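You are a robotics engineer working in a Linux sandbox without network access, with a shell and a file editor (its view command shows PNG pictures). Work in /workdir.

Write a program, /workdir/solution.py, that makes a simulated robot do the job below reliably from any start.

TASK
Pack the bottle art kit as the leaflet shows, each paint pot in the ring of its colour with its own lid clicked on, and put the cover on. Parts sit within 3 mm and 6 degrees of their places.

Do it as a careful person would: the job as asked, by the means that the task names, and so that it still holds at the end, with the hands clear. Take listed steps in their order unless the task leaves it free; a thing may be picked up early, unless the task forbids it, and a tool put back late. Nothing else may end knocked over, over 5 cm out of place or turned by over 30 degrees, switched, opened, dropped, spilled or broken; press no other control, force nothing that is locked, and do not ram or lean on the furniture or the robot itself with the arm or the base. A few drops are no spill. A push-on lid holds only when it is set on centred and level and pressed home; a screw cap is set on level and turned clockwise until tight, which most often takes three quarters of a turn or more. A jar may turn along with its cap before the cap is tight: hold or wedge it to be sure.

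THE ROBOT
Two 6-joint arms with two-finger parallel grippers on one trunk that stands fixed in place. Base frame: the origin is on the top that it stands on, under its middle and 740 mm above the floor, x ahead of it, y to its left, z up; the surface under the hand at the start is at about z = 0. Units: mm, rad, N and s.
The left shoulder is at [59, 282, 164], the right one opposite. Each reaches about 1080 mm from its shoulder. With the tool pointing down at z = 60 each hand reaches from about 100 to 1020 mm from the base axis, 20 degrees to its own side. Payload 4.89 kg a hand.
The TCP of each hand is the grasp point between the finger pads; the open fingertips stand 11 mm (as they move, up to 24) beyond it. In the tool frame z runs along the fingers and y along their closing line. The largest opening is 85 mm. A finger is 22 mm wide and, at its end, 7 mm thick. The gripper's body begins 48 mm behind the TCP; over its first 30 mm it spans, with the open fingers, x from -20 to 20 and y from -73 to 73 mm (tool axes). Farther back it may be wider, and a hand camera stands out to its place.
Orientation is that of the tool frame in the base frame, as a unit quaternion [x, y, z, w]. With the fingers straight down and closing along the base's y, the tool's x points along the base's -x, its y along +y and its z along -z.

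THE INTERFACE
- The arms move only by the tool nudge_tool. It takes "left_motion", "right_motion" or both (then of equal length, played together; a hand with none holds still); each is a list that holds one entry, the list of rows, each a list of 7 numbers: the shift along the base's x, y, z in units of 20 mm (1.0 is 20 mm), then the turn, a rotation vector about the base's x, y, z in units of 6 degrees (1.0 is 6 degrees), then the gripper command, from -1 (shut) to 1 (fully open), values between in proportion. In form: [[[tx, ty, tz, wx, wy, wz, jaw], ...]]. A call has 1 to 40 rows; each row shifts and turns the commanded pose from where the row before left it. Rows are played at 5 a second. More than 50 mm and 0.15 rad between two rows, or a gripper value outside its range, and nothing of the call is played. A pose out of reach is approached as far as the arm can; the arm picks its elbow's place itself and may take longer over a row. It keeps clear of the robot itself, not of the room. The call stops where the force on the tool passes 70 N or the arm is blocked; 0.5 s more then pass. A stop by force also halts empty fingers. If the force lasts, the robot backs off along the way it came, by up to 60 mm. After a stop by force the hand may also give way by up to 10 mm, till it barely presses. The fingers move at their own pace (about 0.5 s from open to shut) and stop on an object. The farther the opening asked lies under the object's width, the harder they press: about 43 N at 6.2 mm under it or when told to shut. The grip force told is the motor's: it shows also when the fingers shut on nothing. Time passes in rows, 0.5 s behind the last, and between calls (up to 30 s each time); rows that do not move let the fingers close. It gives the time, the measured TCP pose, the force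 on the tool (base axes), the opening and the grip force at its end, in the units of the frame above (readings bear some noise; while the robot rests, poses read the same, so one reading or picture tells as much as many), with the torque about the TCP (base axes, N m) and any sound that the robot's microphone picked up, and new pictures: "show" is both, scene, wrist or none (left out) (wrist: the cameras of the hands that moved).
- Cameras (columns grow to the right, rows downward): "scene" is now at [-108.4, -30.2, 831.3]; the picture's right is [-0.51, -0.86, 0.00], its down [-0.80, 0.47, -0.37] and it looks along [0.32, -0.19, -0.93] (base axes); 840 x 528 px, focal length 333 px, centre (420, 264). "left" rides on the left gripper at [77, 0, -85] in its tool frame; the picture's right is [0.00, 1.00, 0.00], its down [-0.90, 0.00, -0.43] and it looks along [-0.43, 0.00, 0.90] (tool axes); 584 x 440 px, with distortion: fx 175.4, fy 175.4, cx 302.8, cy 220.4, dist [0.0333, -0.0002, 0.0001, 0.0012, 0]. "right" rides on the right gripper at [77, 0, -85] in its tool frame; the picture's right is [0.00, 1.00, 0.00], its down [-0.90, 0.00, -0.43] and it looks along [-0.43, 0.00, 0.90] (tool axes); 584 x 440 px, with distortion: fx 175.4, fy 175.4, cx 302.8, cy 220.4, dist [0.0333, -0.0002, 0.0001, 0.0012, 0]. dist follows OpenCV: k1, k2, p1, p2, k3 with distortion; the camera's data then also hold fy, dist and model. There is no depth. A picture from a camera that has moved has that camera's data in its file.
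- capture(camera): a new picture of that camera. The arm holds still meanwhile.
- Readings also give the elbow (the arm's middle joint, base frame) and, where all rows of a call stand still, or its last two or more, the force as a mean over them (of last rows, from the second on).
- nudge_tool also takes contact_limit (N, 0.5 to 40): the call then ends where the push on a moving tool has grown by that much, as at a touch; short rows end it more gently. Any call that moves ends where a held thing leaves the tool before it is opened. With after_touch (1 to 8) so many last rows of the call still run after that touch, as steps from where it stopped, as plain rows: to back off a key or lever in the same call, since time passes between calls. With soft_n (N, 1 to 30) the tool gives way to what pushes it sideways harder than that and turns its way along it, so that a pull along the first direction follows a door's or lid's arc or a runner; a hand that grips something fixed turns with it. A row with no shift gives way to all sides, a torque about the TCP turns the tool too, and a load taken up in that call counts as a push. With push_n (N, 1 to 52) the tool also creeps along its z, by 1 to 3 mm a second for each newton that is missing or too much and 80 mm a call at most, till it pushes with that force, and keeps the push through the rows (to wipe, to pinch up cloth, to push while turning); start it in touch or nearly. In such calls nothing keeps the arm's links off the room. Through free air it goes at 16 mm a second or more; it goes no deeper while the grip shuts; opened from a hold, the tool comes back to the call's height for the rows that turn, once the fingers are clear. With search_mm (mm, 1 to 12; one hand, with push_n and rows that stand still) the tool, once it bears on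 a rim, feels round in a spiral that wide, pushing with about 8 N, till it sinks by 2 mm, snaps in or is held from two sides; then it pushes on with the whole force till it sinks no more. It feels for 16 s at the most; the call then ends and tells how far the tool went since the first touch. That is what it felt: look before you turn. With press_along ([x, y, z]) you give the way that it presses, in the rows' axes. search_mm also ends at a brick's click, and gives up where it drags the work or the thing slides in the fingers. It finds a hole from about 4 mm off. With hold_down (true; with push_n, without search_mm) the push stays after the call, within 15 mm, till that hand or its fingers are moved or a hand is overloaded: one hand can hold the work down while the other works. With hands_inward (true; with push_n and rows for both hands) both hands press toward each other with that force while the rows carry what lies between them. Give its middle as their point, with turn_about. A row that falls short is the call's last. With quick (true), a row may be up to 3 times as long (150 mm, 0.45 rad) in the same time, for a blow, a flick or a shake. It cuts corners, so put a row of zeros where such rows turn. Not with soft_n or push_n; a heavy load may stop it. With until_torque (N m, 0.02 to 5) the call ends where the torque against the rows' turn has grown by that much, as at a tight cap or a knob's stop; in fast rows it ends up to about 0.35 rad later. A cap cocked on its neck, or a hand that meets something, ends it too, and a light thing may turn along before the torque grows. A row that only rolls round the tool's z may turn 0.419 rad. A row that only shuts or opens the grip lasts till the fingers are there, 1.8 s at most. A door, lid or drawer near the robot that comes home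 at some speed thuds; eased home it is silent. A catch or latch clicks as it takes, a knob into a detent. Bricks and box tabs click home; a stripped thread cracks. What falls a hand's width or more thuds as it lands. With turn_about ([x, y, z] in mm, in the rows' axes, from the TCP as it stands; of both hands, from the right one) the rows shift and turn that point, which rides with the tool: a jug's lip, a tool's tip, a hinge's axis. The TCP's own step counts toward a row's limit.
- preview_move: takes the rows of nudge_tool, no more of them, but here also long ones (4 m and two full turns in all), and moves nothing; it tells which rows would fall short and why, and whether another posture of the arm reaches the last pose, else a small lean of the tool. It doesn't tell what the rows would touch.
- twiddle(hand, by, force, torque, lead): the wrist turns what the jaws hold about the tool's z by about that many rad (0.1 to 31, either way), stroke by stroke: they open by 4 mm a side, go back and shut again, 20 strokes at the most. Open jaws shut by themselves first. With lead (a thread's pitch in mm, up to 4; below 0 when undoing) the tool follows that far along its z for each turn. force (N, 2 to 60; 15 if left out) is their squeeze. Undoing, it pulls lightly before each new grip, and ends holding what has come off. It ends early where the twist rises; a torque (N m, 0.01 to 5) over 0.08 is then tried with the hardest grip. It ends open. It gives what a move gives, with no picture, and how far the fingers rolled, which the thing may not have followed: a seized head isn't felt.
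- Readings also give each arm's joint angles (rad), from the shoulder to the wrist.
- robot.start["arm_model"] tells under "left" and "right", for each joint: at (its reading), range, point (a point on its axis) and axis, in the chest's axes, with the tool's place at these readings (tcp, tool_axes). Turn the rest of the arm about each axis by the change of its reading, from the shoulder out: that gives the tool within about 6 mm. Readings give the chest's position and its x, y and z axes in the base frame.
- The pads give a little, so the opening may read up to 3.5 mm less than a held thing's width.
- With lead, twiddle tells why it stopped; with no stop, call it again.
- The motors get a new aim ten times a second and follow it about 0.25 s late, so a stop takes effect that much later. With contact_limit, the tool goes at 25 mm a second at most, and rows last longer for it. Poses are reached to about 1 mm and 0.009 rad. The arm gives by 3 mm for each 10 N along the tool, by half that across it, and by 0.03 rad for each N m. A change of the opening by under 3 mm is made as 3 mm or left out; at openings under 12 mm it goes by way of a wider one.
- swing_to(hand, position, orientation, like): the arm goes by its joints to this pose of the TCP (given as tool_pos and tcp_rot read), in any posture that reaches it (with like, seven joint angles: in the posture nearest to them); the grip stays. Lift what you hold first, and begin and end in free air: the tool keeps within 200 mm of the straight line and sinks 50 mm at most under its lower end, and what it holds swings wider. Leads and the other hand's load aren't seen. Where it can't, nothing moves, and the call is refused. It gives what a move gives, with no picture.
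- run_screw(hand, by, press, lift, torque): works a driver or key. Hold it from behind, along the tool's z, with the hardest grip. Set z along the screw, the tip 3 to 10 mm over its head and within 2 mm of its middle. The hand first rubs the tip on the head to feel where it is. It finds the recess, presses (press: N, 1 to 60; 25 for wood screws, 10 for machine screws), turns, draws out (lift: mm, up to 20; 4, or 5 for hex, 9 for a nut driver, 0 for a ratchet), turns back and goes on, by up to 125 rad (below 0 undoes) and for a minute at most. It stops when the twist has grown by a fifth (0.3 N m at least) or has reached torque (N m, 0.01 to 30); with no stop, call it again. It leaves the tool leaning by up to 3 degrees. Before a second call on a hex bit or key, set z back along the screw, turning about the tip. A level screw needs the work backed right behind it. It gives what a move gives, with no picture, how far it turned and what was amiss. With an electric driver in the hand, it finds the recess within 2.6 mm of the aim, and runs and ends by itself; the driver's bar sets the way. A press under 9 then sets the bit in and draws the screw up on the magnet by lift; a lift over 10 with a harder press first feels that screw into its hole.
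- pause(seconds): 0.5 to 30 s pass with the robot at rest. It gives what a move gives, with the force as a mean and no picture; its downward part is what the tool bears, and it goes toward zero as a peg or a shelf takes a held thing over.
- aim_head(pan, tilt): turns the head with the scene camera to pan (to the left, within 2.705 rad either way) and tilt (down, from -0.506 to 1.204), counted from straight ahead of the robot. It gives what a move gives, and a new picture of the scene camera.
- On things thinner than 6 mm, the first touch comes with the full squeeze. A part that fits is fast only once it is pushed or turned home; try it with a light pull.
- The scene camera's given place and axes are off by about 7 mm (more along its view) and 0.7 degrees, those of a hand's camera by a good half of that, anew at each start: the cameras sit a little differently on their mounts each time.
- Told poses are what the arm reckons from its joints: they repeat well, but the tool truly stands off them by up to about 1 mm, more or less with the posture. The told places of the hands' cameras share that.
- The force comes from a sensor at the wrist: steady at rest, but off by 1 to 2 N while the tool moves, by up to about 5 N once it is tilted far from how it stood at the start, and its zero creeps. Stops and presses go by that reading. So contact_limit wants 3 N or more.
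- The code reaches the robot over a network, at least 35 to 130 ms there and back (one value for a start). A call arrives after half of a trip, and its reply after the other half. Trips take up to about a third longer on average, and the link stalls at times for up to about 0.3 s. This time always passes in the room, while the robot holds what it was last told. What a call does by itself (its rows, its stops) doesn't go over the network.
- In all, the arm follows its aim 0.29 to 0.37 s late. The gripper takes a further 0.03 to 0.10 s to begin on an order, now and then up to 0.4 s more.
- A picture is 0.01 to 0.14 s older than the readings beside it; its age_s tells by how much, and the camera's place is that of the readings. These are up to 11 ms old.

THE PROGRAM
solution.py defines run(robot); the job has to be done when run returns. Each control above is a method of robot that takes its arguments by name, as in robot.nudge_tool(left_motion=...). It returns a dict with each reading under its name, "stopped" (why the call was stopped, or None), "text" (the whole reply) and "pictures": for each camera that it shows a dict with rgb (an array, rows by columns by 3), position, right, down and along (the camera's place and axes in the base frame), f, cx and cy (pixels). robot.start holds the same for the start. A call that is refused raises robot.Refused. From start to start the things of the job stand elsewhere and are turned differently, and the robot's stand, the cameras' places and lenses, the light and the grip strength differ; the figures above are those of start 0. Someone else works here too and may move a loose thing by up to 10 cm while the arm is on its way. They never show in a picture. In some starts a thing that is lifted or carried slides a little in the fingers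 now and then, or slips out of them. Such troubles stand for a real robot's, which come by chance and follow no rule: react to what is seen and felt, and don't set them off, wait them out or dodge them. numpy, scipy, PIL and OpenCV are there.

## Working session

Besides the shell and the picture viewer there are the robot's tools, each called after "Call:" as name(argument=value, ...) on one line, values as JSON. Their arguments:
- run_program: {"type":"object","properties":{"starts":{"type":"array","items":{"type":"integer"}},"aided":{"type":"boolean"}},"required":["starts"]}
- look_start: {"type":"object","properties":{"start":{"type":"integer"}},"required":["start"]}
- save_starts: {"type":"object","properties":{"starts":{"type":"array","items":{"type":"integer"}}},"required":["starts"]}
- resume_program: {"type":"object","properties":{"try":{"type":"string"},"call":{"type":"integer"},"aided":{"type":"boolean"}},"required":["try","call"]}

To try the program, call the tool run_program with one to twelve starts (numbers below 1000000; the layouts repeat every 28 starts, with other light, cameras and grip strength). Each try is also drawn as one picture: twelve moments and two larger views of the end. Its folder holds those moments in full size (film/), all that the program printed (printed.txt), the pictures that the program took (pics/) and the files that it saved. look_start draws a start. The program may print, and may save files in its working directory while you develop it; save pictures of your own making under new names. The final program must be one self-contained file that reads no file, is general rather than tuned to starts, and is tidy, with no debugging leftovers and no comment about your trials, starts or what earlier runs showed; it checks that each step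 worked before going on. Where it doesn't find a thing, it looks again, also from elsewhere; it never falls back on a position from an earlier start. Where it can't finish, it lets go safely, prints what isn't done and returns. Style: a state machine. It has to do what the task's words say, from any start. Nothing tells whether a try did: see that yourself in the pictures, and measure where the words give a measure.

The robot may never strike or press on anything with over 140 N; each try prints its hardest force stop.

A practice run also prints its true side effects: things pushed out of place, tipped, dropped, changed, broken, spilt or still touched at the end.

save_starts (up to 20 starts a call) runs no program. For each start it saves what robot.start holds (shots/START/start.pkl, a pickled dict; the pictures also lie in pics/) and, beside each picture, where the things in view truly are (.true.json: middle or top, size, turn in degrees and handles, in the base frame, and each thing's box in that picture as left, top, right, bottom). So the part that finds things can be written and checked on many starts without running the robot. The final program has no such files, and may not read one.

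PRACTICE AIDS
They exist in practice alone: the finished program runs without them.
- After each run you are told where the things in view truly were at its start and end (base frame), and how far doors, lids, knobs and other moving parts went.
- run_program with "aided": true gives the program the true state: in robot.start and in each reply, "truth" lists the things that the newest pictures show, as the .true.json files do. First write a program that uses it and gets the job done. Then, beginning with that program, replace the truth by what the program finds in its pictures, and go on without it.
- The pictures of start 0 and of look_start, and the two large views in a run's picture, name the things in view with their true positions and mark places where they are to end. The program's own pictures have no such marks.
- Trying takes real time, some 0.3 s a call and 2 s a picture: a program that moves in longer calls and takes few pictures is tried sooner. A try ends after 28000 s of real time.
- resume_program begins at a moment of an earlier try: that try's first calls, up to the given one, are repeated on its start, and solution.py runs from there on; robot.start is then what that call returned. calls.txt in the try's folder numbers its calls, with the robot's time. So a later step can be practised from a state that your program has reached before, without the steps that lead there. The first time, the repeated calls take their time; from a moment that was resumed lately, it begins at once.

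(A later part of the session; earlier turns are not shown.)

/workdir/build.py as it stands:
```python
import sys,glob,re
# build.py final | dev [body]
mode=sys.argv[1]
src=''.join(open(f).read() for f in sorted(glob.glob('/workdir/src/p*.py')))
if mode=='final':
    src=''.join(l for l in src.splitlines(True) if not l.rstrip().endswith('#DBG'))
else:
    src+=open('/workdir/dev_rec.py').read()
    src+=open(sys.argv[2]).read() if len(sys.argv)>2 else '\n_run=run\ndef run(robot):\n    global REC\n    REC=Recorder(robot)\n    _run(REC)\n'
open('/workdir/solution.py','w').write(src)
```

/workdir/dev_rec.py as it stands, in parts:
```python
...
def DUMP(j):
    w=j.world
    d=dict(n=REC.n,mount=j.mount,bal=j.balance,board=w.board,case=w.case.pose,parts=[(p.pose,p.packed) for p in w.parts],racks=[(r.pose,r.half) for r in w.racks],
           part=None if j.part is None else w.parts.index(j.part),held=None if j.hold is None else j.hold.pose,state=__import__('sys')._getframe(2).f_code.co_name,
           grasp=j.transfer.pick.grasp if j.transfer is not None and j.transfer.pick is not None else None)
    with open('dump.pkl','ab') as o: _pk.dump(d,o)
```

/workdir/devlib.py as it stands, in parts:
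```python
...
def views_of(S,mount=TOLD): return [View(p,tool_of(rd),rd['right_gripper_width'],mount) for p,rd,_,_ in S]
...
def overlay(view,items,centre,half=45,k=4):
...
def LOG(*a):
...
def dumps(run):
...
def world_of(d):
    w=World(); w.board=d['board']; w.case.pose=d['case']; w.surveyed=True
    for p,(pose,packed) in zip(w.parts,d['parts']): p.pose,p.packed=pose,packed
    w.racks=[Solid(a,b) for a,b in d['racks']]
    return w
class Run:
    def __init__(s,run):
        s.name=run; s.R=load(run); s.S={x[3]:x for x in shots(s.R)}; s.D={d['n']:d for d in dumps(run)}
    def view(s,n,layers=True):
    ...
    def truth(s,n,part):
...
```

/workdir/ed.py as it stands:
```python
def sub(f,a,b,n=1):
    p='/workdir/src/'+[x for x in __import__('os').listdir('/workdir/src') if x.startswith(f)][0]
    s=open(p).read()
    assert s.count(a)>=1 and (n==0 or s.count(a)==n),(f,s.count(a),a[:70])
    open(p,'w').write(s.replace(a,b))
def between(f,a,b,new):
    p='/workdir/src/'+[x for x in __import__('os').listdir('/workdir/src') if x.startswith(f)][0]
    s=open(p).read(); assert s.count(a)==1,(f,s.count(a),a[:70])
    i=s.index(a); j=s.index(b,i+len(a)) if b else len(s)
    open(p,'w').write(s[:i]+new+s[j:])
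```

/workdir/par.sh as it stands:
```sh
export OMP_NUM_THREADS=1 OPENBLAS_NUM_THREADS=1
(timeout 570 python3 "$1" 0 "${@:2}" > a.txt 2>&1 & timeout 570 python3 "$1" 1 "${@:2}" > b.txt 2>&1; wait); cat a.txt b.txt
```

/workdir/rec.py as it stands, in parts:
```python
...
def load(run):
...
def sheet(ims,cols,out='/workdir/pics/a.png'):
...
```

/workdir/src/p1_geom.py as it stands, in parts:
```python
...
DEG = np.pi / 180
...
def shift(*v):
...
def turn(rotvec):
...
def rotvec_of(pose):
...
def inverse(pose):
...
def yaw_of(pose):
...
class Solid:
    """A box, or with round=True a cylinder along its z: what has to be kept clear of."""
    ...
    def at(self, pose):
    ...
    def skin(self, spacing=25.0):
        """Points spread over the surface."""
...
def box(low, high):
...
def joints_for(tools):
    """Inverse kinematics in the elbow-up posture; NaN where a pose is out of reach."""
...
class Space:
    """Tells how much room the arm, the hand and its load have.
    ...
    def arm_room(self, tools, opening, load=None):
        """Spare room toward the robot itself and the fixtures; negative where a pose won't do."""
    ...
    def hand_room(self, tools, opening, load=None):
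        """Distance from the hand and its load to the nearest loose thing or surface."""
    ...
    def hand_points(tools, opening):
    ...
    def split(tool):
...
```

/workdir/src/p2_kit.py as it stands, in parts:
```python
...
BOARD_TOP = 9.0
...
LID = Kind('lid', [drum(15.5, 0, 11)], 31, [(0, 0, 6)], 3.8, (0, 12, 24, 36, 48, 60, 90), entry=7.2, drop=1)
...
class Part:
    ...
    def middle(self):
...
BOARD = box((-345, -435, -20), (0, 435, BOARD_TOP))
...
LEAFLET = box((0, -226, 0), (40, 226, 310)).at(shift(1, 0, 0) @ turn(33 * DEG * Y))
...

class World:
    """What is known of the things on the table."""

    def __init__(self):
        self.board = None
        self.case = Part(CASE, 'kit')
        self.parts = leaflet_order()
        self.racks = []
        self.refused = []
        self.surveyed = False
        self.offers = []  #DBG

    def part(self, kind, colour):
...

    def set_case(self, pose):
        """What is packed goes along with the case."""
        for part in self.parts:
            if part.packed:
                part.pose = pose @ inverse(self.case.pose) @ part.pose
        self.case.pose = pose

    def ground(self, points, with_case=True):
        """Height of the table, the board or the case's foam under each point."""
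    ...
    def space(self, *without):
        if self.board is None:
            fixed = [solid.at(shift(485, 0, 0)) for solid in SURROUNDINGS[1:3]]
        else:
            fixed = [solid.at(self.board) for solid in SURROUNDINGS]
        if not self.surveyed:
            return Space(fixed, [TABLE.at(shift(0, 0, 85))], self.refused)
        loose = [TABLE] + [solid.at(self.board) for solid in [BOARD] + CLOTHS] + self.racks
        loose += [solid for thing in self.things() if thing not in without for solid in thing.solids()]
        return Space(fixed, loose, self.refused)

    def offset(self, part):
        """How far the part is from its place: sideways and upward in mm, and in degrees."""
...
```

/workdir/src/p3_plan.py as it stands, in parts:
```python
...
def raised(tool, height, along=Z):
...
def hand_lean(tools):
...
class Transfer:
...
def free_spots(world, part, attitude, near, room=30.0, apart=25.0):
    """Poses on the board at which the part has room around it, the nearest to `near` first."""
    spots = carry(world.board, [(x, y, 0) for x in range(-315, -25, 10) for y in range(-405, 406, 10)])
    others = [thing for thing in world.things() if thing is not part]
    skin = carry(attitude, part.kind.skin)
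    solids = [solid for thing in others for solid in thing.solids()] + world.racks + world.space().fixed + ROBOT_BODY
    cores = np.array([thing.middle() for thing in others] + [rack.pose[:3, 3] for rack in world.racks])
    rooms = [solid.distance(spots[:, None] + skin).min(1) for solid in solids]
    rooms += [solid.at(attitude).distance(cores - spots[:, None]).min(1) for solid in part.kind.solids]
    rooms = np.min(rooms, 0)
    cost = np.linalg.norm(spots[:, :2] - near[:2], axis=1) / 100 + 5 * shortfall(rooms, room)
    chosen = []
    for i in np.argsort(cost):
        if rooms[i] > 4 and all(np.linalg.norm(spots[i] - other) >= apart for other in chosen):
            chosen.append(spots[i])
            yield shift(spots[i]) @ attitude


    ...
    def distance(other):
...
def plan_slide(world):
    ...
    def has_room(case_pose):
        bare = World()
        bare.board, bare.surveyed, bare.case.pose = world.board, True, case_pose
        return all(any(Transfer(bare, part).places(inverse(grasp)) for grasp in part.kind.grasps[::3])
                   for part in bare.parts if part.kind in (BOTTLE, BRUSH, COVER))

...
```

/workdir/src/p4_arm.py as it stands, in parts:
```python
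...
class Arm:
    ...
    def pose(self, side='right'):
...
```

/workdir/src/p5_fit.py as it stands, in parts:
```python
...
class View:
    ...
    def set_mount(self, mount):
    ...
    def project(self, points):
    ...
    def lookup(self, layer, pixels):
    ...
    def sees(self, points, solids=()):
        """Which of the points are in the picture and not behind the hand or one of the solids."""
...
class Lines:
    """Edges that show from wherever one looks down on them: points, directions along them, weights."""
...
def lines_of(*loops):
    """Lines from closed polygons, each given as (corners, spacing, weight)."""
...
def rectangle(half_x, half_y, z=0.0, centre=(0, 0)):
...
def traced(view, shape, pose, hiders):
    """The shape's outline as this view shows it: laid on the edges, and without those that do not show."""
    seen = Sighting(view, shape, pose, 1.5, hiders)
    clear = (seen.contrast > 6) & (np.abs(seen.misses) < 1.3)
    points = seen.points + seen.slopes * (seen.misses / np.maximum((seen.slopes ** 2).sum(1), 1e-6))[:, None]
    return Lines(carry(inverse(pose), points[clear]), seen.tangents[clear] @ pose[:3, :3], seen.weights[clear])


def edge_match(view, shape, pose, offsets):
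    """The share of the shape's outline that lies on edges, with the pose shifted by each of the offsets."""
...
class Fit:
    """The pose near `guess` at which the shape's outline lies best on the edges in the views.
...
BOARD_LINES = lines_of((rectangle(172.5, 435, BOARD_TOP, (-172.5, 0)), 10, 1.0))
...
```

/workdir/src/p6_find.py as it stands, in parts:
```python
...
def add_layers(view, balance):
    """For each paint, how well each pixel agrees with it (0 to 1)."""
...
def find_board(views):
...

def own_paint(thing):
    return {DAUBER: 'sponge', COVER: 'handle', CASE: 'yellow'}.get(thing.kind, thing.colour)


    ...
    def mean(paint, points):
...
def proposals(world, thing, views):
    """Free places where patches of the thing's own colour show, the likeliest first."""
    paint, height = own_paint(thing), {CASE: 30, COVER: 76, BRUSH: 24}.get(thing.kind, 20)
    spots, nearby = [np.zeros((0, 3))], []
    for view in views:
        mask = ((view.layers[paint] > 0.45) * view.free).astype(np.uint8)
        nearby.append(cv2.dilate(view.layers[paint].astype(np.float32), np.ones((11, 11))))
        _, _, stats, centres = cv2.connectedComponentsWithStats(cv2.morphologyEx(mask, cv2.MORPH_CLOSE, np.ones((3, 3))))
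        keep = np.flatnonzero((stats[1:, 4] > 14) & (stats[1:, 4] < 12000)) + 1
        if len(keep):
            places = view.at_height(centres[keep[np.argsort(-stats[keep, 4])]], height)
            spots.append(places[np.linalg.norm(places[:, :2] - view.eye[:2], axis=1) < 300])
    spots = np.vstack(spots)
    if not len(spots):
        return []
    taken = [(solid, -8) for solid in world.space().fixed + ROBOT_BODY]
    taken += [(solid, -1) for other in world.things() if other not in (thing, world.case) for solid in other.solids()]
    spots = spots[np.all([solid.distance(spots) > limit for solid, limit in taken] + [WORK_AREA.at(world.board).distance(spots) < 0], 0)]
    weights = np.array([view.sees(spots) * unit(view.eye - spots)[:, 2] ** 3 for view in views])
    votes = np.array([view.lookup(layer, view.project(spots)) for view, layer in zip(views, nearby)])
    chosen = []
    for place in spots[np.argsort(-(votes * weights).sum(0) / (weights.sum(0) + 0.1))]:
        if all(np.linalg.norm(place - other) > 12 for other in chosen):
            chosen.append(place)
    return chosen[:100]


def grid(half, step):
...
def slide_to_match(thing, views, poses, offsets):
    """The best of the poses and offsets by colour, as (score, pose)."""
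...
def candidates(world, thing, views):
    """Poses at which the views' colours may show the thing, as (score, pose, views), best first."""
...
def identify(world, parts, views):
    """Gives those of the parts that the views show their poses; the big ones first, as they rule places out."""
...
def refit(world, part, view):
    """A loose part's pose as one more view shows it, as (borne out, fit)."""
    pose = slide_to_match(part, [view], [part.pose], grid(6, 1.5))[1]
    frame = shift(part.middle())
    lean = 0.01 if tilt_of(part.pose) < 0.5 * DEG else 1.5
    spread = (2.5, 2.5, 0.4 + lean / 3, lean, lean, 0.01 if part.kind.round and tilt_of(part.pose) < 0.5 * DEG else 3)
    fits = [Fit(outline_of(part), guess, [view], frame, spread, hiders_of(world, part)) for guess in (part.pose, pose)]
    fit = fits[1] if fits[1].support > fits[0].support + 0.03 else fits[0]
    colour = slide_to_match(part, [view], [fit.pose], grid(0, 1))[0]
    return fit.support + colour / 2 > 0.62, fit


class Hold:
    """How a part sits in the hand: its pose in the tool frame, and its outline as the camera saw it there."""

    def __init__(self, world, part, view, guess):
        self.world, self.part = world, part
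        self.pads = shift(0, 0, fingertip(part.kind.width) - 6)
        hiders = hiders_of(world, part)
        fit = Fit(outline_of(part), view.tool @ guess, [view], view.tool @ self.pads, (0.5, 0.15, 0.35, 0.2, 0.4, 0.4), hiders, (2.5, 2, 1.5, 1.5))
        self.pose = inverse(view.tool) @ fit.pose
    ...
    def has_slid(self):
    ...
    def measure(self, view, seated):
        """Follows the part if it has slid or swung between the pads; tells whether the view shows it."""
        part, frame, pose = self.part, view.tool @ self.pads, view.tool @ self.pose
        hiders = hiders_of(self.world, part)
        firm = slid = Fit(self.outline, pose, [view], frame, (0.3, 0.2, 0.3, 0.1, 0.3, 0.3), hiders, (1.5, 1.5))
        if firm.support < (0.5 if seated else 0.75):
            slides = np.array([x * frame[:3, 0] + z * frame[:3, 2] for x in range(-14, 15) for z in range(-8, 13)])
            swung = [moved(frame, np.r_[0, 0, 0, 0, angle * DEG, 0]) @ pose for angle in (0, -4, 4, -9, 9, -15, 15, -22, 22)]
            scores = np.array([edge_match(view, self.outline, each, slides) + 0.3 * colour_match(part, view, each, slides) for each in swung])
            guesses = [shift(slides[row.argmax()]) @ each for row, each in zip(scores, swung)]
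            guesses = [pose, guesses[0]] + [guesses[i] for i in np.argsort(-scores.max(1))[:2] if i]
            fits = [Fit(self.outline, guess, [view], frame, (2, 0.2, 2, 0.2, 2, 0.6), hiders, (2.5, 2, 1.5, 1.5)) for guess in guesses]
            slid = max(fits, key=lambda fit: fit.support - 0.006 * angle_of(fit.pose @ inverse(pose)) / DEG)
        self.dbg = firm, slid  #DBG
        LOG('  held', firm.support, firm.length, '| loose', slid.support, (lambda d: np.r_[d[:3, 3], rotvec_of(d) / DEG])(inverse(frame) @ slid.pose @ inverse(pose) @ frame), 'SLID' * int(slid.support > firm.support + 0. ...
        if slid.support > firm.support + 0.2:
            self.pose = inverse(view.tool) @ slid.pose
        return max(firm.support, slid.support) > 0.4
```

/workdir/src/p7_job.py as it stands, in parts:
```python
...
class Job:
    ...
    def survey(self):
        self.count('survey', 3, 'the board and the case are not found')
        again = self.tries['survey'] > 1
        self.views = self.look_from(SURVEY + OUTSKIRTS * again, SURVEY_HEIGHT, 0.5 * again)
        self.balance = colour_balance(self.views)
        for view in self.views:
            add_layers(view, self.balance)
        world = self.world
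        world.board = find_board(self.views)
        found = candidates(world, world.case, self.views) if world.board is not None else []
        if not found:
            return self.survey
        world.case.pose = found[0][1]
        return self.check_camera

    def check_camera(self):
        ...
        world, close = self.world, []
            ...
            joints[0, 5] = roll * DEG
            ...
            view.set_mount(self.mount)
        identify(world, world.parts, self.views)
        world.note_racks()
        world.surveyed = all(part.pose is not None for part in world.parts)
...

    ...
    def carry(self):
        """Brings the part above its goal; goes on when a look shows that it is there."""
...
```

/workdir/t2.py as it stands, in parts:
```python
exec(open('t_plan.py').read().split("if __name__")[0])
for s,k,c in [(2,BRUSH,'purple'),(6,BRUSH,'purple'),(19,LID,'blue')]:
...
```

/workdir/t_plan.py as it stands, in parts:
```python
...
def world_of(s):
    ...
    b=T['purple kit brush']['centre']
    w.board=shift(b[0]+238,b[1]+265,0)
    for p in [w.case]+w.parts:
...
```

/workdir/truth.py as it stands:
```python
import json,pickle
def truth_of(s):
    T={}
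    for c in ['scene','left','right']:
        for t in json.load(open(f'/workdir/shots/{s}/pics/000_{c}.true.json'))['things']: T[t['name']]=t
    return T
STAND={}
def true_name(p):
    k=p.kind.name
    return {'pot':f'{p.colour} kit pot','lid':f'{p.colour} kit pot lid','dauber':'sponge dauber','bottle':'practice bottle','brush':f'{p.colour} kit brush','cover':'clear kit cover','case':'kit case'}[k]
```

View /workdir/pics/a.png

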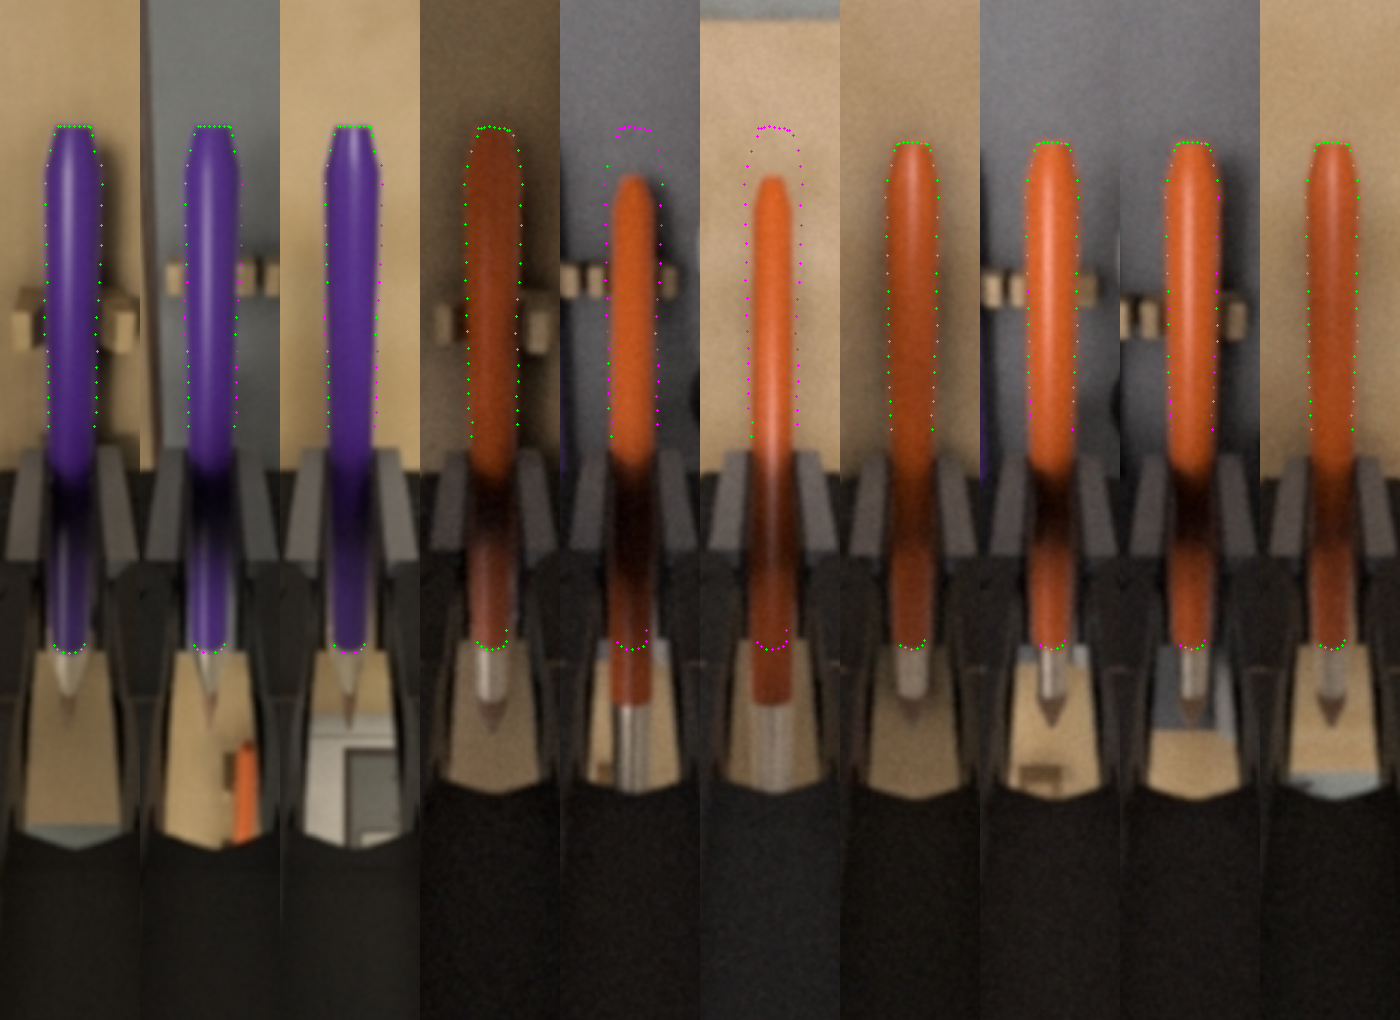

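```bash
cd /workdir && python3 - <<'E'
from ed import *
sub('p5','''    """The shape's outline as this view shows it: laid on the edges, and without those that do not show."""''',
'''    """A held shape's outline, laid on the edges that this view shows. Those across the pads count most: they move if it slides."""''')
sub('p5','''    return Lines(carry(inverse(pose), points[clear]), seen.tangents[clear] @ pose[:3, :3], seen.weights[clear])''',
'''    weights = seen.weights * np.clip(2 * np.abs(seen.tangents @ view.tool[:3, 1]), 0.12, 1)
    return Lines(carry(inverse(pose), points[clear]), seen.tangents[clear] @ pose[:3, :3], weights[clear])''')
sub('p6','for angle in (0, -4, 4, -9, 9, -15, 15, -22, 22)]','for angle in SWINGS]')
sub('p6','class Hold:','''SWINGS = [0] + [sign * angle for angle in (4, 9, 15, 22, 29, 36, 44) for sign in (1, -1)]      # degrees, of a part between the pads


class Hold:''')
sub('p6','fit.support - 0.006 * angle_of','fit.support - 0.004 * angle_of')
sub('p6','''    colour = slide_to_match(part, [view], [fit.pose], grid(0, 1))[0]
    return fit.support''','''    skin, ray = carry(fit.pose, part.kind.skin), view.eye - carry(fit.pose, part.kind.middle)
    sunk = world.ground(skin, with_case=False).min() - skin[:, 2].min()
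    fit.pose = raised(fit.pose, max(sunk, 0), ray / ray[2])
    colour = slide_to_match(part, [view], [fit.pose], grid(0, 1))[0]
    return fit.support''')
E
cat > t_hold.py <<'E'
from devlib import *
import sys,copy
runs=sorted(os.path.basename(r) for g in sys.argv[2:] for r in glob.glob(f'/workdir/runs/{g}*'))[int(sys.argv[1])::2]
for run in runs:
    r=Run(run); H=None
    for n,d in r.D.items():
        if d['state'] not in('grasp','look_at_load'): continue
        w=world_of(d); p=w.parts[d['part']]; t=r.truth(n,p)
        v=r.view(n)
        if d['state']=='grasp':
            tool=p.pose@d['grasp']; H=Hold(w,p,v,shift((inverse(v.tool)@tool)[:3,3]*(1,0,1))@inverse(d['grasp'])); k=0; continue
        H.world,H.part=w,p; k+=1; before=H.pose.copy()
        ok=H.measure(v,w.offset(p)[0]<5 and carry(v.tool@H.pose,p.kind.middle)[2]-carry(w.case.pose@p.place,p.kind.middle)[2]<6); f,s=H.dbg
        dd=lambda a,b:np.r_[carry(a,p.kind.middle)-carry(b,p.kind.middle),rotvec_of(a@inverse(b))[1]/DEG]
        e=dd(inverse(v.tool)@s.pose,before)
        if H.pose is not before and np.abs(H.pose-before).max()>0 or not ok or f.support<.6: print(run,n,k,p,ok,H.has_slid(),'firm %.2f loose %.2f'%(f.support,s.support),e[[0,2,3]].round(1),'err',((carry(v.tool@H.pose,p.kind.middle)-t['centre'])@v.tool[:3,:3])[[0,2]].round(1) if t else '',flush=True)
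E
sh par.sh t_hold.py 020; cat > t19.py <<'E'
from devlib import *
r=Run('020_start19'); n=max(r.D); w=world_of(r.D[n]); tool=r.tool(n)
p=w.part(LID,'blue'); print(p.pose[:3,2:].T, w.board[:3,3], yaw_of(w.board)/DEG, carry(inverse(w.board),p.middle()))
tools=p.pose@LID.grasps; sp=w.space(p); ok=np.isfinite(joints_for(tools)).all(1)&(hand_lean(tools)<70); tools=tools[ok]
hr=sp.hand_room(tools,37); ar=sp.arm_room(tools,37)
for i in np.argsort(-np.minimum(hr-1,ar))[:6]: 
    pts,rad=sp.hand_points(tools[i:i+1],37)
    print(hand_lean(tools[i:i+1]),tools[i,:3,0],hr[i],ar[i],[round(float((s.distance(pts)-rad).min()),1) for s in sp.fixed])
vs=[(m,r.view(m,False)) for m in r.D]; vs=[(m,v) for m,v in vs if v.sees(p.middle()[None])[0]]; vs.sort(key=lambda a:np.linalg.norm(a[1].eye-p.middle()))
L=lines_of((carry(LEAFLET.pose,np.array([(-20,-226,-155),(-20,226,-155),(-20,226,155),(-20,-226,155)],float)),5,1))
sheet([overlay(v,[(LID.mesh,p.pose),(BOARD_LINES,w.board),(L,w.board)],p.middle(),100,3) for m,v in vs[:2]],2)
E
python3 t19.py
```

```text
020_start1 214 2 black lid True True firm 0.67 loose 0.91 [  3.5  -5.1 -22.9] err 
020_start1 291 1 white bottle True True firm 0.07 loose 0.95 [6.9 1.1 4.3] err [ 1.4 -0.3]
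020_start11 222 1 black lid True True firm 0.26 loose 0.94 [-0.6 -2.  -0.2] err 
020_start7 229 1 white lid True True firm 0.72 loose 0.93 [  0.9   0.5 -22. ] err 
020_start10 67 3 yellow pot True True firm 0.50 loose 0.92 [-1.1  2.7  1. ] err [-0.9  1. ]
020_start10 226 2 white lid True True firm 0.55 loose 0.87 [-0.2 -4.1 -0.9] err 
020_start12 153 1 black pot True True firm 0.51 loose 0.81 [-0.6  2.7 -0.9] err [-1.5  1.6]
020_start12 185 2 white pot True True firm 0.71 loose 0.94 [-0.7  2.4  4. ] err [-0.5  1. ]
020_start12 188 3 white pot True True firm 0.35 loose 0.80 [-1.1  3.7  0.1] err [-2.   2.4]
020_start12 339 1 orange brush True True firm 0.24 loose 0.89 [  4.7  -3.3 -36.1] err [ 3.2 -1.5]
020_start12 361 1 orange brush True False firm 0.68 loose 0.98 [-0.  -1.5  0.2] err [-0.8 -0.1]
020_start3 62 1 yellow pot True True firm 0.63 loose 0.87 [ 2.7 -2.8  0.7] err [ 2.7 -3.5]
[[  0.    -0.     1.  ]
 [522.68 125.18  -0.14]] [ 512.42 -129.13   -0.01] -0.021596888272759022 [ 10.17 254.32   5.37]
[24.] [-0.91 -0.01 -0.41] 0.07791799094628793 -2.698334316594071 [2.3, 204.4, 292.0, 389.9]
[24.] [0.91 0.01 0.41] 0.07791799094629148 -2.698334316594071 [2.3, 162.5, 270.7, 389.9]
[24.] [0.91 0.01 0.41] -2.2059006330322237 -2.6922891358733523 [2.3, 161.5, 272.6, 389.9]
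[24.] [-0.91 -0.01 -0.41] -2.2059006330322273 -2.6922891358733523 [2.3, 203.4, 293.6, 389.9]
[12.] [-0.98 -0.01 -0.21] -0.6256403056712827 -3.5039211345352586 [1.5, 187.9, 275.9, 389.8]
[12.] [0.98 0.01 0.21] -0.6256403056712827 -3.5039211345352848 [1.5, 133.4, 272.2, 389.8]
```

View /workdir/pics/a.png

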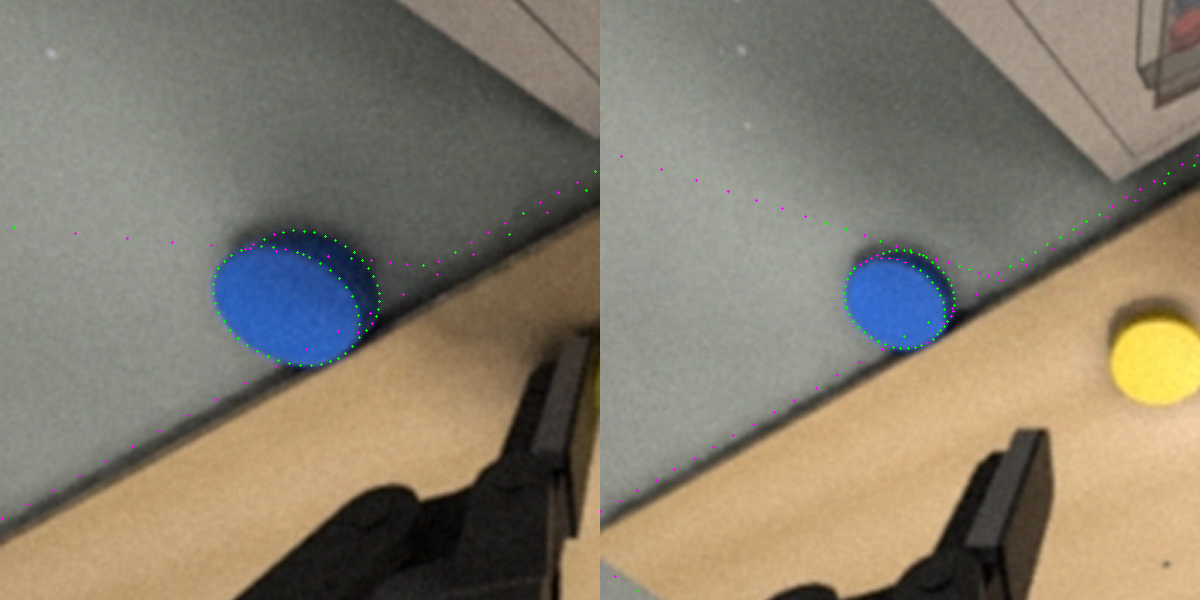

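```bash
cd /workdir && cat > t20.py <<'E'
from devlib import *
import json
seen={}
for d in sorted(glob.glob('runs/0*'),reverse=True):
    run=os.path.basename(d); s=int(run.split('start')[1])%28
    if s in seen or not os.path.exists(d+'/rec.pkl'): continue
    T={}
    try:
        with open(d+'/rec.pkl','rb') as f:
            for i in range(45):
                r=pickle.load(f)[2]
                for t in r.get('truth') or []: T.setdefault(t['name'],t)
    except EOFError: pass
    if 'art kit leaflet' in T and 'kit project board' in T:
        b,l=T['kit project board'],T['art kit leaflet']; seen[s]=1
        est=''
        if os.path.exists(d+'/dump.pkl'):
            D=[x for x in dumps(run) if x['board'] is not None]
            if D: est=(carry(D[-1]['board'],np.array([-172.5,0,0]))-b['centre'])[:2].round(1), round(yaw_of(D[-1]['board'])/DEG-b['yaw']-90,1)
        print(s,b['centre'],b['yaw'],b['size'],'|',np.array(l['centre'])-b['centre'],l['yaw'],l['tilt'],l['size'],est)
print(sorted(T), T['art kit leaflet'])
E
python3 t20.py | sort -n
```

```text
Traceback (most recent call last):
  File "/workdir/t20.py", line 21, in <module>
    print(sorted(T), T['art kit leaflet'])
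                     ~^^^^^^^^^^^^^^^^^^^
KeyError: 'art kit leaflet'
```

```bash
cd /workdir && sed -i 's/for i in range(45):/for i in range(9000):/; $d' t20.py && sed -i "s/if 'art kit leaflet' in T and 'kit project board' in T:/if 'kit project board' in T:/; s/b,l=T\['kit project board'\],T\['art kit leaflet'\]; seen\[s\]=1/b=T['kit project board']; l=T.get('art kit leaflet',b); seen[s]=1/" t20.py && python3 t20.py | sort -n
```

```text
(no output)
```

```bash
cd /workdir && python3 - <<'E'
import pickle,collections
c=collections.Counter()
with open('runs/019_start4/rec.pkl','rb') as f:
    try:
        while True:
            r=pickle.load(f)[2]
            for t in r.get('truth') or []: c[t['name']]+=1
    except EOFError: pass
print(c)
E
ls runs/019_start4; grep -l "leaflet" -r runs/019_start4 shots/*/pics/*.json start0 2>/dev/null | head -5; cat > t21.py <<'E'
from devlib import *
import sys
ims=[]
for run in sys.argv[1:]:
    r=Run(run); D=[x for x in r.D.values() if x['board'] is not None]; d=D[8]; w=world_of(d)
    ns=sorted(r.D)[1:6]
    xs,ys=np.meshgrid(np.arange(420,-420,-1.),np.arange(300,-30,-1.))  # across, up the slope
    P=carry(w.board@shift(1,0,0)@turn(33*DEG*Y),np.stack([0*xs,xs,ys],-1).reshape(-1,3))
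    row=[]
    for n in ns[1:4]:
        v=views_of([r.S[n]],d['mount'])[0]
        px=v.project(P).reshape(*xs.shape,2).astype(np.float32)
        row.append(cv2.resize(cv2.remap(v.image[:,:,::-1],px,None,cv2.INTER_LINEAR).clip(0,255).astype(np.uint8),None,fx=.55,fy=.55,interpolation=cv2.INTER_AREA))
    ims+=row
sheet(ims,3)
E
python3 t21.py 019_start0 019_start4 020_start19 020_start12 020_start8
```

```text
Counter({'kit case': 376, 'blue kit pot': 376, 'yellow kit pot': 376, 'green kit pot': 376, 'red kit pot': 376, 'white kit pot': 376, 'black kit pot': 376, 'practice bottle': 376, 'sponge dauber': 376, 'purple kit brush': 376, 'clear kit cover': 376, 'blue kit pot lid': 376, 'yellow kit pot lid': 376, 'green kit pot lid': 376, 'red kit pot lid': 376, 'white kit pot lid': 232, 'orange kit brush': 144})
calls.txt
dump.pkl
film
film.png
log.txt
pics
printed.txt
rec.pkl
solution.py
runs/019_start4/solution.py
```

View /workdir/pics/a.png

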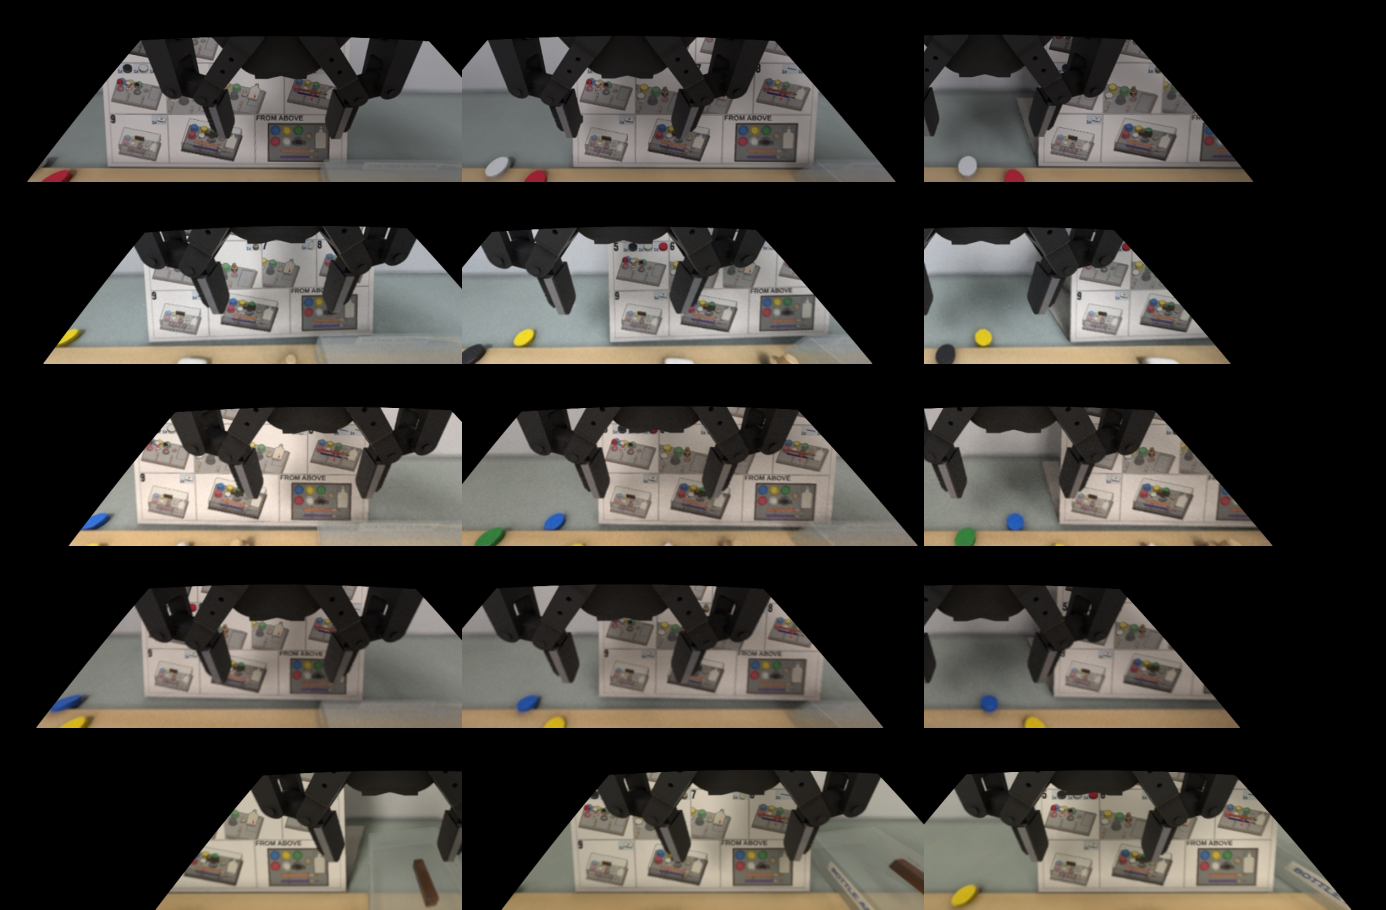

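```bash
cd /workdir && cat > t22.py <<'E'
from devlib import *
import sys
for run in sys.argv[1:]:
    r=Run(run); D=[x for x in r.D.values() if x['board'] is not None]; d=D[8]; w=world_of(d)
    V=views_of([r.S[n] for n in sorted(r.D)[1:15]],d['mount'])
    f=Fit(BOARD_LINES,w.board,V,w.board@BOARD.pose,(20,20,.01,.01,.01,3),reaches=(6,4,3,2,2))
    out=[]
    for a,b in (((0,-400),(0,400)),((-345,-400),(-345,400)),((-330,435),(-15,435)),((-330,-435),(-15,-435))):
        L=lines_of((np.array([(*a,9),(*b,9)],float),10,1))
        g=Fit(L,f.pose,V,f.pose,(9,9,.01,.01,.01,.01),reaches=(5,4,3,2,2)); out.append((carry(g.pose,np.mean([(*a,9),(*b,9)],0))[int(a[1]==b[1])].round(1),round(g.support,2)))
    fr=f.pose@shift(1,0,0)@turn(33*DEG*Y)
    L=lines_of((np.array([(0,-217,8),(0,217,8),(0,217,200),(0,-217,200)],float),8,1)); k=L.points[:,2]<199; L=Lines(L.points[k],L.tangents[k],L.weights[k])
    offs=np.array([(x,y,0.) for x in np.arange(-10,30,1.5) for y in np.arange(-100,80,1.5)])
    sc=sum(edge_match(v,L,fr,offs) for v in V[:5]); o=offs[sc.argmax()]
    g=Fit(L,shift(o)@fr,V[:5],shift(o)@f.pose,(5,5,3,.01,3,3),reaches=(4,3,3,2,2))
    e=[]
    for y in (-217,217):
        h=Fit(lines_of((np.array([(0,y,10),(0,y,150)],float),5,1)),g.pose,V[:5],g.pose,(.01,9,.01,.01,.01,.01),reaches=(5,4,3,2,2)); e.append((h.change[1].round(1),round(h.support,2)))
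    print(run,f.change[:2],*[f'{a}/{b}' for a,b in out],'| leaflet',o[:2],sc.max().round(2),np.median(sc).round(2),g.change*(1,1,1,57,57,57),round(g.support,2),*[f'{a}/{b}' for a,b in e])
E
python3 t22.py 019_start0 019_start2 019_start4 019_start6 020_start3 020_start19 020_start12 020_start8 020_start7
```

```text
019_start0 [-3.08  0.92] 508.0/0.61 166.8/0.69 251.3/0.79 -614.3/0.2 | leaflet [-7.  -2.5] 1.98 1.08 [-0.85  0.62  0.53  0.   -0.22 -0.03] 0.75 1.7/0.1 0.1/0.54
019_start2 [-0.95  4.37] 512.4/0.53 167.3/0.87 301.4/0.94 -563.3/0.31 | leaflet [ -4. -13.] 2.34 1.21 [ 1.59 -0.53 -2.52 -0.   -2.86 -0.02] 0.87 -1.5/0.25 0.0/1.0
019_start4 [1.21 3.2 ] 505.2/0.41 165.1/0.42 251.1/0.64 -619.2/0.31 | leaflet [-7. 59.] 1.87 1.18 [ 1.71 -0.53 -1.79  0.   -1.57  0.65] 0.76 0.6/0.39 1.1/0.18
019_start6 [-0.44  0.83] 494.2/0.86 151.3/0.37 350.6/0.99 -516.8/0.2 | leaflet [-4. 14.] 1.95 1.06 [-1.9  -0.04  3.71 -0.    2.17  0.01] 0.65 -0.7/0.26 1.5/0.16
020_start3 [-3.75  2.31] 515.5/0.37 168.0/0.71 351.4/0.99 -513.2/0.22 | leaflet [-10. -16.] 2.1 1.23 [ 2.16 -0.   -5.12  0.   -2.5   0.  ] 0.8 0.2/0.88 -4.2/0.44
020_start19 [-0.01 -4.33] 514.8/0.42 167.3/0.7 301.6/0.93 -568.0/0.31 | leaflet [-10.   66.5] 2.05 1.19 [ 0.19  0.13 -1.08  0.   -0.65  0.  ] 0.77 0.2/0.44 -1.9/0.26
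020_start12 [0.34 0.96] 506.5/0.83 166.2/0.51 251.3/0.95 -617.8/0.27 | leaflet [-4. 71.] 1.82 1.01 [-0.74  0.14  0.47 -0.    0.6  -0.03] 0.76 0.7/0.4 -0.5/0.18
020_start8 [ 3.25 -5.08] 508.1/0.66 167.1/0.86 451.0/0.86 -413.8/0.26 | leaflet [-8.5 12.5] 1.98 1.02 [ 1.5  -0.37 -1.23 -0.   -3.02  0.05] 0.83 -0.0/0.99 1.5/0.11
020_start7 [4.72 1.85] 511.2/0.43 167.6/0.74 351.1/0.98 -517.3/0.21 | leaflet [-10.   -5.5] 2.24 1.21 [ 1.12  0.17 -3.25 -0.   -1.46  0.08] 0.83 -1.4/0.13 -0.0/0.89
```

```bash
cd /workdir && grep -n "345\|172\.5\|435\|LEAFLET\|218, 87\|SURROUNDINGS" src/*.py | cut -c1-170; cat > t22.py <<'E'
from devlib import *
import sys
B=lines_of((rectangle(170,430,9,(-170,0)),10,1.))
for run in sys.argv[1:]:
    r=Run(run); D=[x for x in r.D.values() if x['board'] is not None]; d=D[8]; w=world_of(d)
    V=views_of([r.S[n] for n in sorted(r.D)[1:15]],d['mount'])
    b=w.board@shift(-2.5,0,0)
    f=Fit(B,b,V,b@BOARD.pose,(20,20,.01,.01,.01,3),reaches=(6,4,3,2,2))
    ys=np.arange(-400,401,4.)
    P=carry(f.pose@turn(33*DEG*Y),[(0,y,u) for y in ys for u in range(30,90,6)])
    T=[]
    for v in V:
        c=v.lookup(v.image,v.project(P))+5
        T.append(np.where(v.sees(P)&(np.linalg.norm(P-v.eye,axis=1)<380),np.log(c[:,0]/c[:,1]),np.nan).reshape(len(ys),-1))
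    t=np.nanmedian(np.hstack(T),1); t=np.clip(t,*np.nanpercentile(t,(20,70))); t=np.nan_to_num(t-np.nanmean(t))
    y=ys[np.convolve(t,np.ones(109),'same').argmax()]
    print(run,carry(f.pose,np.array([-170.,0,0]))[:2].round(1),round(yaw_of(f.pose)/DEG,1),round(f.support,2),'leaflet',y,''.join('#' if a>0 else '.' for a in t[::3]))
E
python3 -W ignore t22.py 019_start0 019_start2 019_start4 019_start6 020_start3 020_start19 020_start12 020_start8 020_start7 020_start1 020_start10 020_start11 019_start20 016_start25 016_start13 016_start5
```

```text
src/p2_kit.py:91:BOARD = box((-345, -435, -20), (0, 435, BOARD_TOP))
src/p2_kit.py:93:LEAFLET = box((0, -226, 0), (40, 226, 310)).at(shift(1, 0, 0) @ turn(33 * DEG * Y))
src/p2_kit.py:94:CLOTHS = [box((-345, 480, 0), (0, 700, 45)), box((-345, -700, 0), (0, -480, 45))]
src/p2_kit.py:95:SURROUNDINGS = [LEAFLET, box((225, -1500, 0), (400, 1500, 1500)), box((125, -1500, 430), (400, 1500, 900)),
src/p2_kit.py:142:            fixed = [solid.at(shift(485, 0, 0)) for solid in SURROUNDINGS[1:3]]
src/p2_kit.py:144:            fixed = [solid.at(self.board) for solid in SURROUNDINGS]
src/p5_fit.py:293:BOARD_LINES = lines_of((rectangle(172.5, 435, BOARD_TOP, (-172.5, 0)), 10, 1.0))
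src/p6_find.py:62:        filled = cv2.boxFilter(cv2.dilate(cells.astype(np.float32), np.ones((3, 3))), -1, (218, 87), borderType=cv2.BORDER_CONSTANT)
src/p6_find.py:66:            best = filled.max(), turn(yaw * Z) @ shift(4 * i + 2 + 172.5, 4 * j - 800, 0)
src/p6_find.py:127:    solids = ROBOT_BODY + [LEAFLET.at(world.board)] + world.part(COVER, 'clear').solids()[:thing.kind is not COVER]
019_start0 [ 336.7 -178.5] 0.1 0.65 leaflet 8.0 ................#####################################..............
019_start2 [ 337.  -128.4] -0.0 0.63 leaflet -12.0 ...............####################################................
019_start4 [ 337.2 -178.7] 0.1 0.68 leaflet -64.0 ...........###################################.....................
019_start6 [325.5 -79.2] -1.4 0.58 leaflet -8.0 ................###################################................
020_start3 [339.8 -78. ] 0.4 0.44 leaflet -36.0 .............####################################..................
020_start19 [ 337.2 -128.2] 0.1 0.73 leaflet -36.0 .............####################################..................
020_start12 [ 337.1 -178.6] -0.0 0.79 leaflet -48.0 .............###################################...................
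020_start8 [337.2  21.9] -0.1 0.69 leaflet 4.0 ................####################################...............
020_start7 [337.4 -78.6] -0.1 0.69 leaflet -8.0 ................###################################................
020_start1 [336.7 -79.4] -0.1 0.61 leaflet -108.0 ......#####################################........................
020_start10 [337.3 -78.7] 0.0 0.61 leaflet -4.0 ................####################################...............
020_start11 [337.1 -77.9] -0.0 0.83 leaflet 16.0 ..................###################################..............
019_start20 [ 337.1 -128. ] 0.1 0.68 leaflet -4.0 ...............#####################################...............
016_start25 [337.2 -78.6] 0.0 0.63 leaflet -12.0 ................###################################................
016_start13 [337.8 -78.9] -0.1 0.73 leaflet -40.0 ..............###################################..................
016_start5 [336.5 -77.6] 0.1 0.74 leaflet -16.0 ...............###################################.................
```

```bash
cd /workdir && python3 - <<'E'
from ed import *
between('p2','BOARD = box(','class World:','''BOARD = box((-340, -430, -20), (0, 430, BOARD_TOP))
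WORK_AREA = box((-640, -540, -10), (130, 540, 150))
LEAFLET_WIDTH, LEAFLET_LEAN = 434.0, turn(33 * DEG * Y)
LEAFLET = box((0, -LEAFLET_WIDTH / 2 - 14, 0), (40, LEAFLET_WIDTH / 2 + 14, 310)).at(shift(2, 0, 0) @ LEAFLET_LEAN)
CLOTHS = [box((-340, 480, 0), (0, 700, 45)), box((-340, -700, 0), (0, -480, 45))]
WALLS = [box((228, -1500, 0), (400, 1500, 1500)), box((128, -1500, 430), (400, 1500, 900)),         # with the shelf
         box((-1000, 715, 0), (400, 900, 1500))]


''')
sub('p2','''        self.board = None
''','''        self.board = None
        self.fixtures = [solid.at(shift(482, 0, 0)) for solid in WALLS[:2]]
''')
between('p2','''        if self.board is None:
            fixed =''','''        if not self.surveyed''','')
sub('p2','Space(fixed,','Space(self.fixtures,',2)
sub('p2','''    def set_case(self, pose):''','''    def set_board(self, board, leaflet_shift):
        self.board = board
        self.fixtures = [solid.at(board) for solid in WALLS + [LEAFLET.at(shift(leaflet_shift * Y))]]

    def set_case(self, pose):''')
sub('p3','bare.board, bare.surveyed, bare.case.pose = world.board, True, case_pose','bare.board, bare.fixtures, bare.surveyed, bare.case.pose = world.board, world.fixtures, True, case_pose')
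sub('p3','world.space().fixed','world.fixtures')
sub('p3','range(-315, -25, 10)','range(-312, -22, 10)')
sub('p6','world.space().fixed','world.fixtures')
sub('p6','[LEAFLET.at(world.board)]','world.fixtures')
sub('p5','''BOARD_LINES = lines_of((rectangle(172.5, 435, BOARD_TOP, (-172.5, 0)), 10, 1.0))
''','''BOARD_LINES = lines_of((rectangle(*BOARD.half[:2], BOARD_TOP, BOARD.pose[:2, 3]), 10, 1.0))
BOARD_LINES.weights[BOARD_LINES.points[:, 0] > -1] = 0.3        # the far edge runs along the leaflet's foot
''')
sub('p6','(218, 87)','(215, 85)')
between('p6','''            best = filled.max(), turn''','def own_paint','''            best = filled.max(), turn(yaw * Z) @ shift(4 * i + 2 + BOARD.half[0], 4 * j - 798, 0)
    return fit_board(best[1], views) if best[0] > 0.4 else None


def fit_board(guess, views):
    return Fit(BOARD_LINES, guess, views, guess @ BOARD.pose, (20, 20, 0.01, 0.01, 0.01, 3), reaches=(12, 9, 6, 4, 3, 2, 2)).pose


def find_leaflet(board, views):
    """How far to the left of the board's middle the leaflet stands: its paper is warmer in colour than the table."""
    steps, tints = np.arange(-400, 401, 4.0), []
    for y in steps:
        points = carry(board @ LEAFLET_LEAN, [(0, y, up) for up in range(30, 90, 6)])
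        colours = np.vstack([view.lookup(view.image, view.project(points[view.sees(points)]))
                             for view in views if np.linalg.norm(view.eye - points[0]) < 380] + [np.zeros((1, 3))]) + 5
        tints.append(np.median(np.log(colours[:, 0] / colours[:, 1])))
    tints = np.clip(tints, *np.percentile(tints, (20, 70)))
    return steps[np.convolve(tints - tints.mean(), np.ones(int(LEAFLET_WIDTH / 4) + 1), 'same').argmax()]


''')
sub('p7','''        world.board = find_board(self.views)
        found = candidates(world, world.case, self.views) if world.board is not None else []
        if not found:
''','''        board = find_board(self.views)
        if board is None:
            return self.survey
        world.set_board(board, find_leaflet(board, self.views))
        found = candidates(world, world.case, self.views)
        if not found:
''')
sub('p7','''        identify(world, world.parts, self.views)
''','''        board = fit_board(world.board, self.views)
        world.set_board(board, find_leaflet(board, self.views))
        LOG('board', board[:2, 3], yaw_of(board) / DEG, find_leaflet(board, self.views))  #DBG
        identify(world, world.parts, self.views)
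''')
s=open('dev_rec.py').read().replace("board=w.board,","board=w.board,fixtures=[(f.pose,f.half) for f in w.fixtures],refused=list(w.refused),"); open('dev_rec.py','w').write(s)
s=open('devlib.py').read().replace("    w.racks=[Solid(a,b) for a,b in d['racks']]\n","    w.racks=[Solid(a,b) for a,b in d['racks']]\n    if 'fixtures' in d: w.fixtures=[Solid(a,b) for a,b in d['fixtures']]; w.refused=d['refused']\n    elif w.board is not None: w.set_board(w.board@shift(-3,0,0),0)\n"); open('devlib.py','w').write(s)
s=open('t_plan.py').read().replace("w.board=shift(b[0]+238,b[1]+265,0)","w.set_board(shift(b[0]+235,b[1]+269.5,0),{19:-36,1:-108,4:-64,12:-48,13:-40,3:-30}.get(s,0))"); open('t_plan.py','w').write(s)
E
cat > t22.py <<'E'
from devlib import *
import sys,time
for run in sys.argv[1:]:
    r=Run(run); D=[x for x in r.D.values() if x['board'] is not None]; d=D[8]; w=world_of(d)
    V=views_of([r.S[n] for n in sorted(r.D)[1:15]],D[0]['mount'])
    for v in V: add_layers(v,d['bal'])
    b0=find_board(V); t=time.time(); l0=find_leaflet(b0,V); t=time.time()-t
    for v in V: v.set_mount(d['mount'])
    b=fit_board(b0,V)
    print(run,b0[:2,3],l0,b[:2,3],round(yaw_of(b)/DEG,1),find_leaflet(b,V),round(t,2))
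E
python3 t22.py 019_start0 019_start2 019_start4 019_start6 020_start3 020_start19 020_start12 020_start8 020_start7 020_start1; python3 t_plan.py 0 "[19,4,12,1]"
```

```text
019_start0 [ 511.12 -179.31] 8.0 [ 506.74 -178.35] 0.0 8.0 0.06
019_start2 [ 508.18 -132.97] -12.0 [ 507.25 -128.5 ] -0.0 -12.0 0.07
019_start4 [ 501.72 -183.92] -64.0 [ 507.43 -178.67] 0.0 -64.0 0.07
019_start6 [490.23 -85.79] -8.0 [495.74 -83.57] -1.5 -8.0 0.07
020_start3 [512.12 -78.26] -32.0 [507.95 -78.22] -0.0 -32.0 0.07
020_start19 [ 507.61 -128.65] -36.0 [ 507.31 -128.09] 0.0 -36.0 0.07
020_start12 [ 501.28 -179.96] -36.0 [ 507.17 -178.66] -0.0 -36.0 0.06
020_start8 [503.81  25.69] -4.0 [507.19  21.68] -0.1 4.0 0.07
020_start7 [504.71 -78.13] -8.0 [507.56 -78.71] -0.1 -8.0 0.06
020_start1 [507.07 -82.44] -108.0 [506.88 -79.55] -0.1 -112.0 0.06
19 15s whip l45/45 o18 c9/4 [139. 201.  14.]->[295.  96.  24.] | redp l33/60 o10 c16/6 [135. 136.  14.]->[305.  66.  24.]
4 13s 
12 12s 
1 13s SLIDE [20.  0.  0.]
```

```bash
cd /workdir && python3 build.py dev && python3 -c "import solution"
```

```text
(no output)
```

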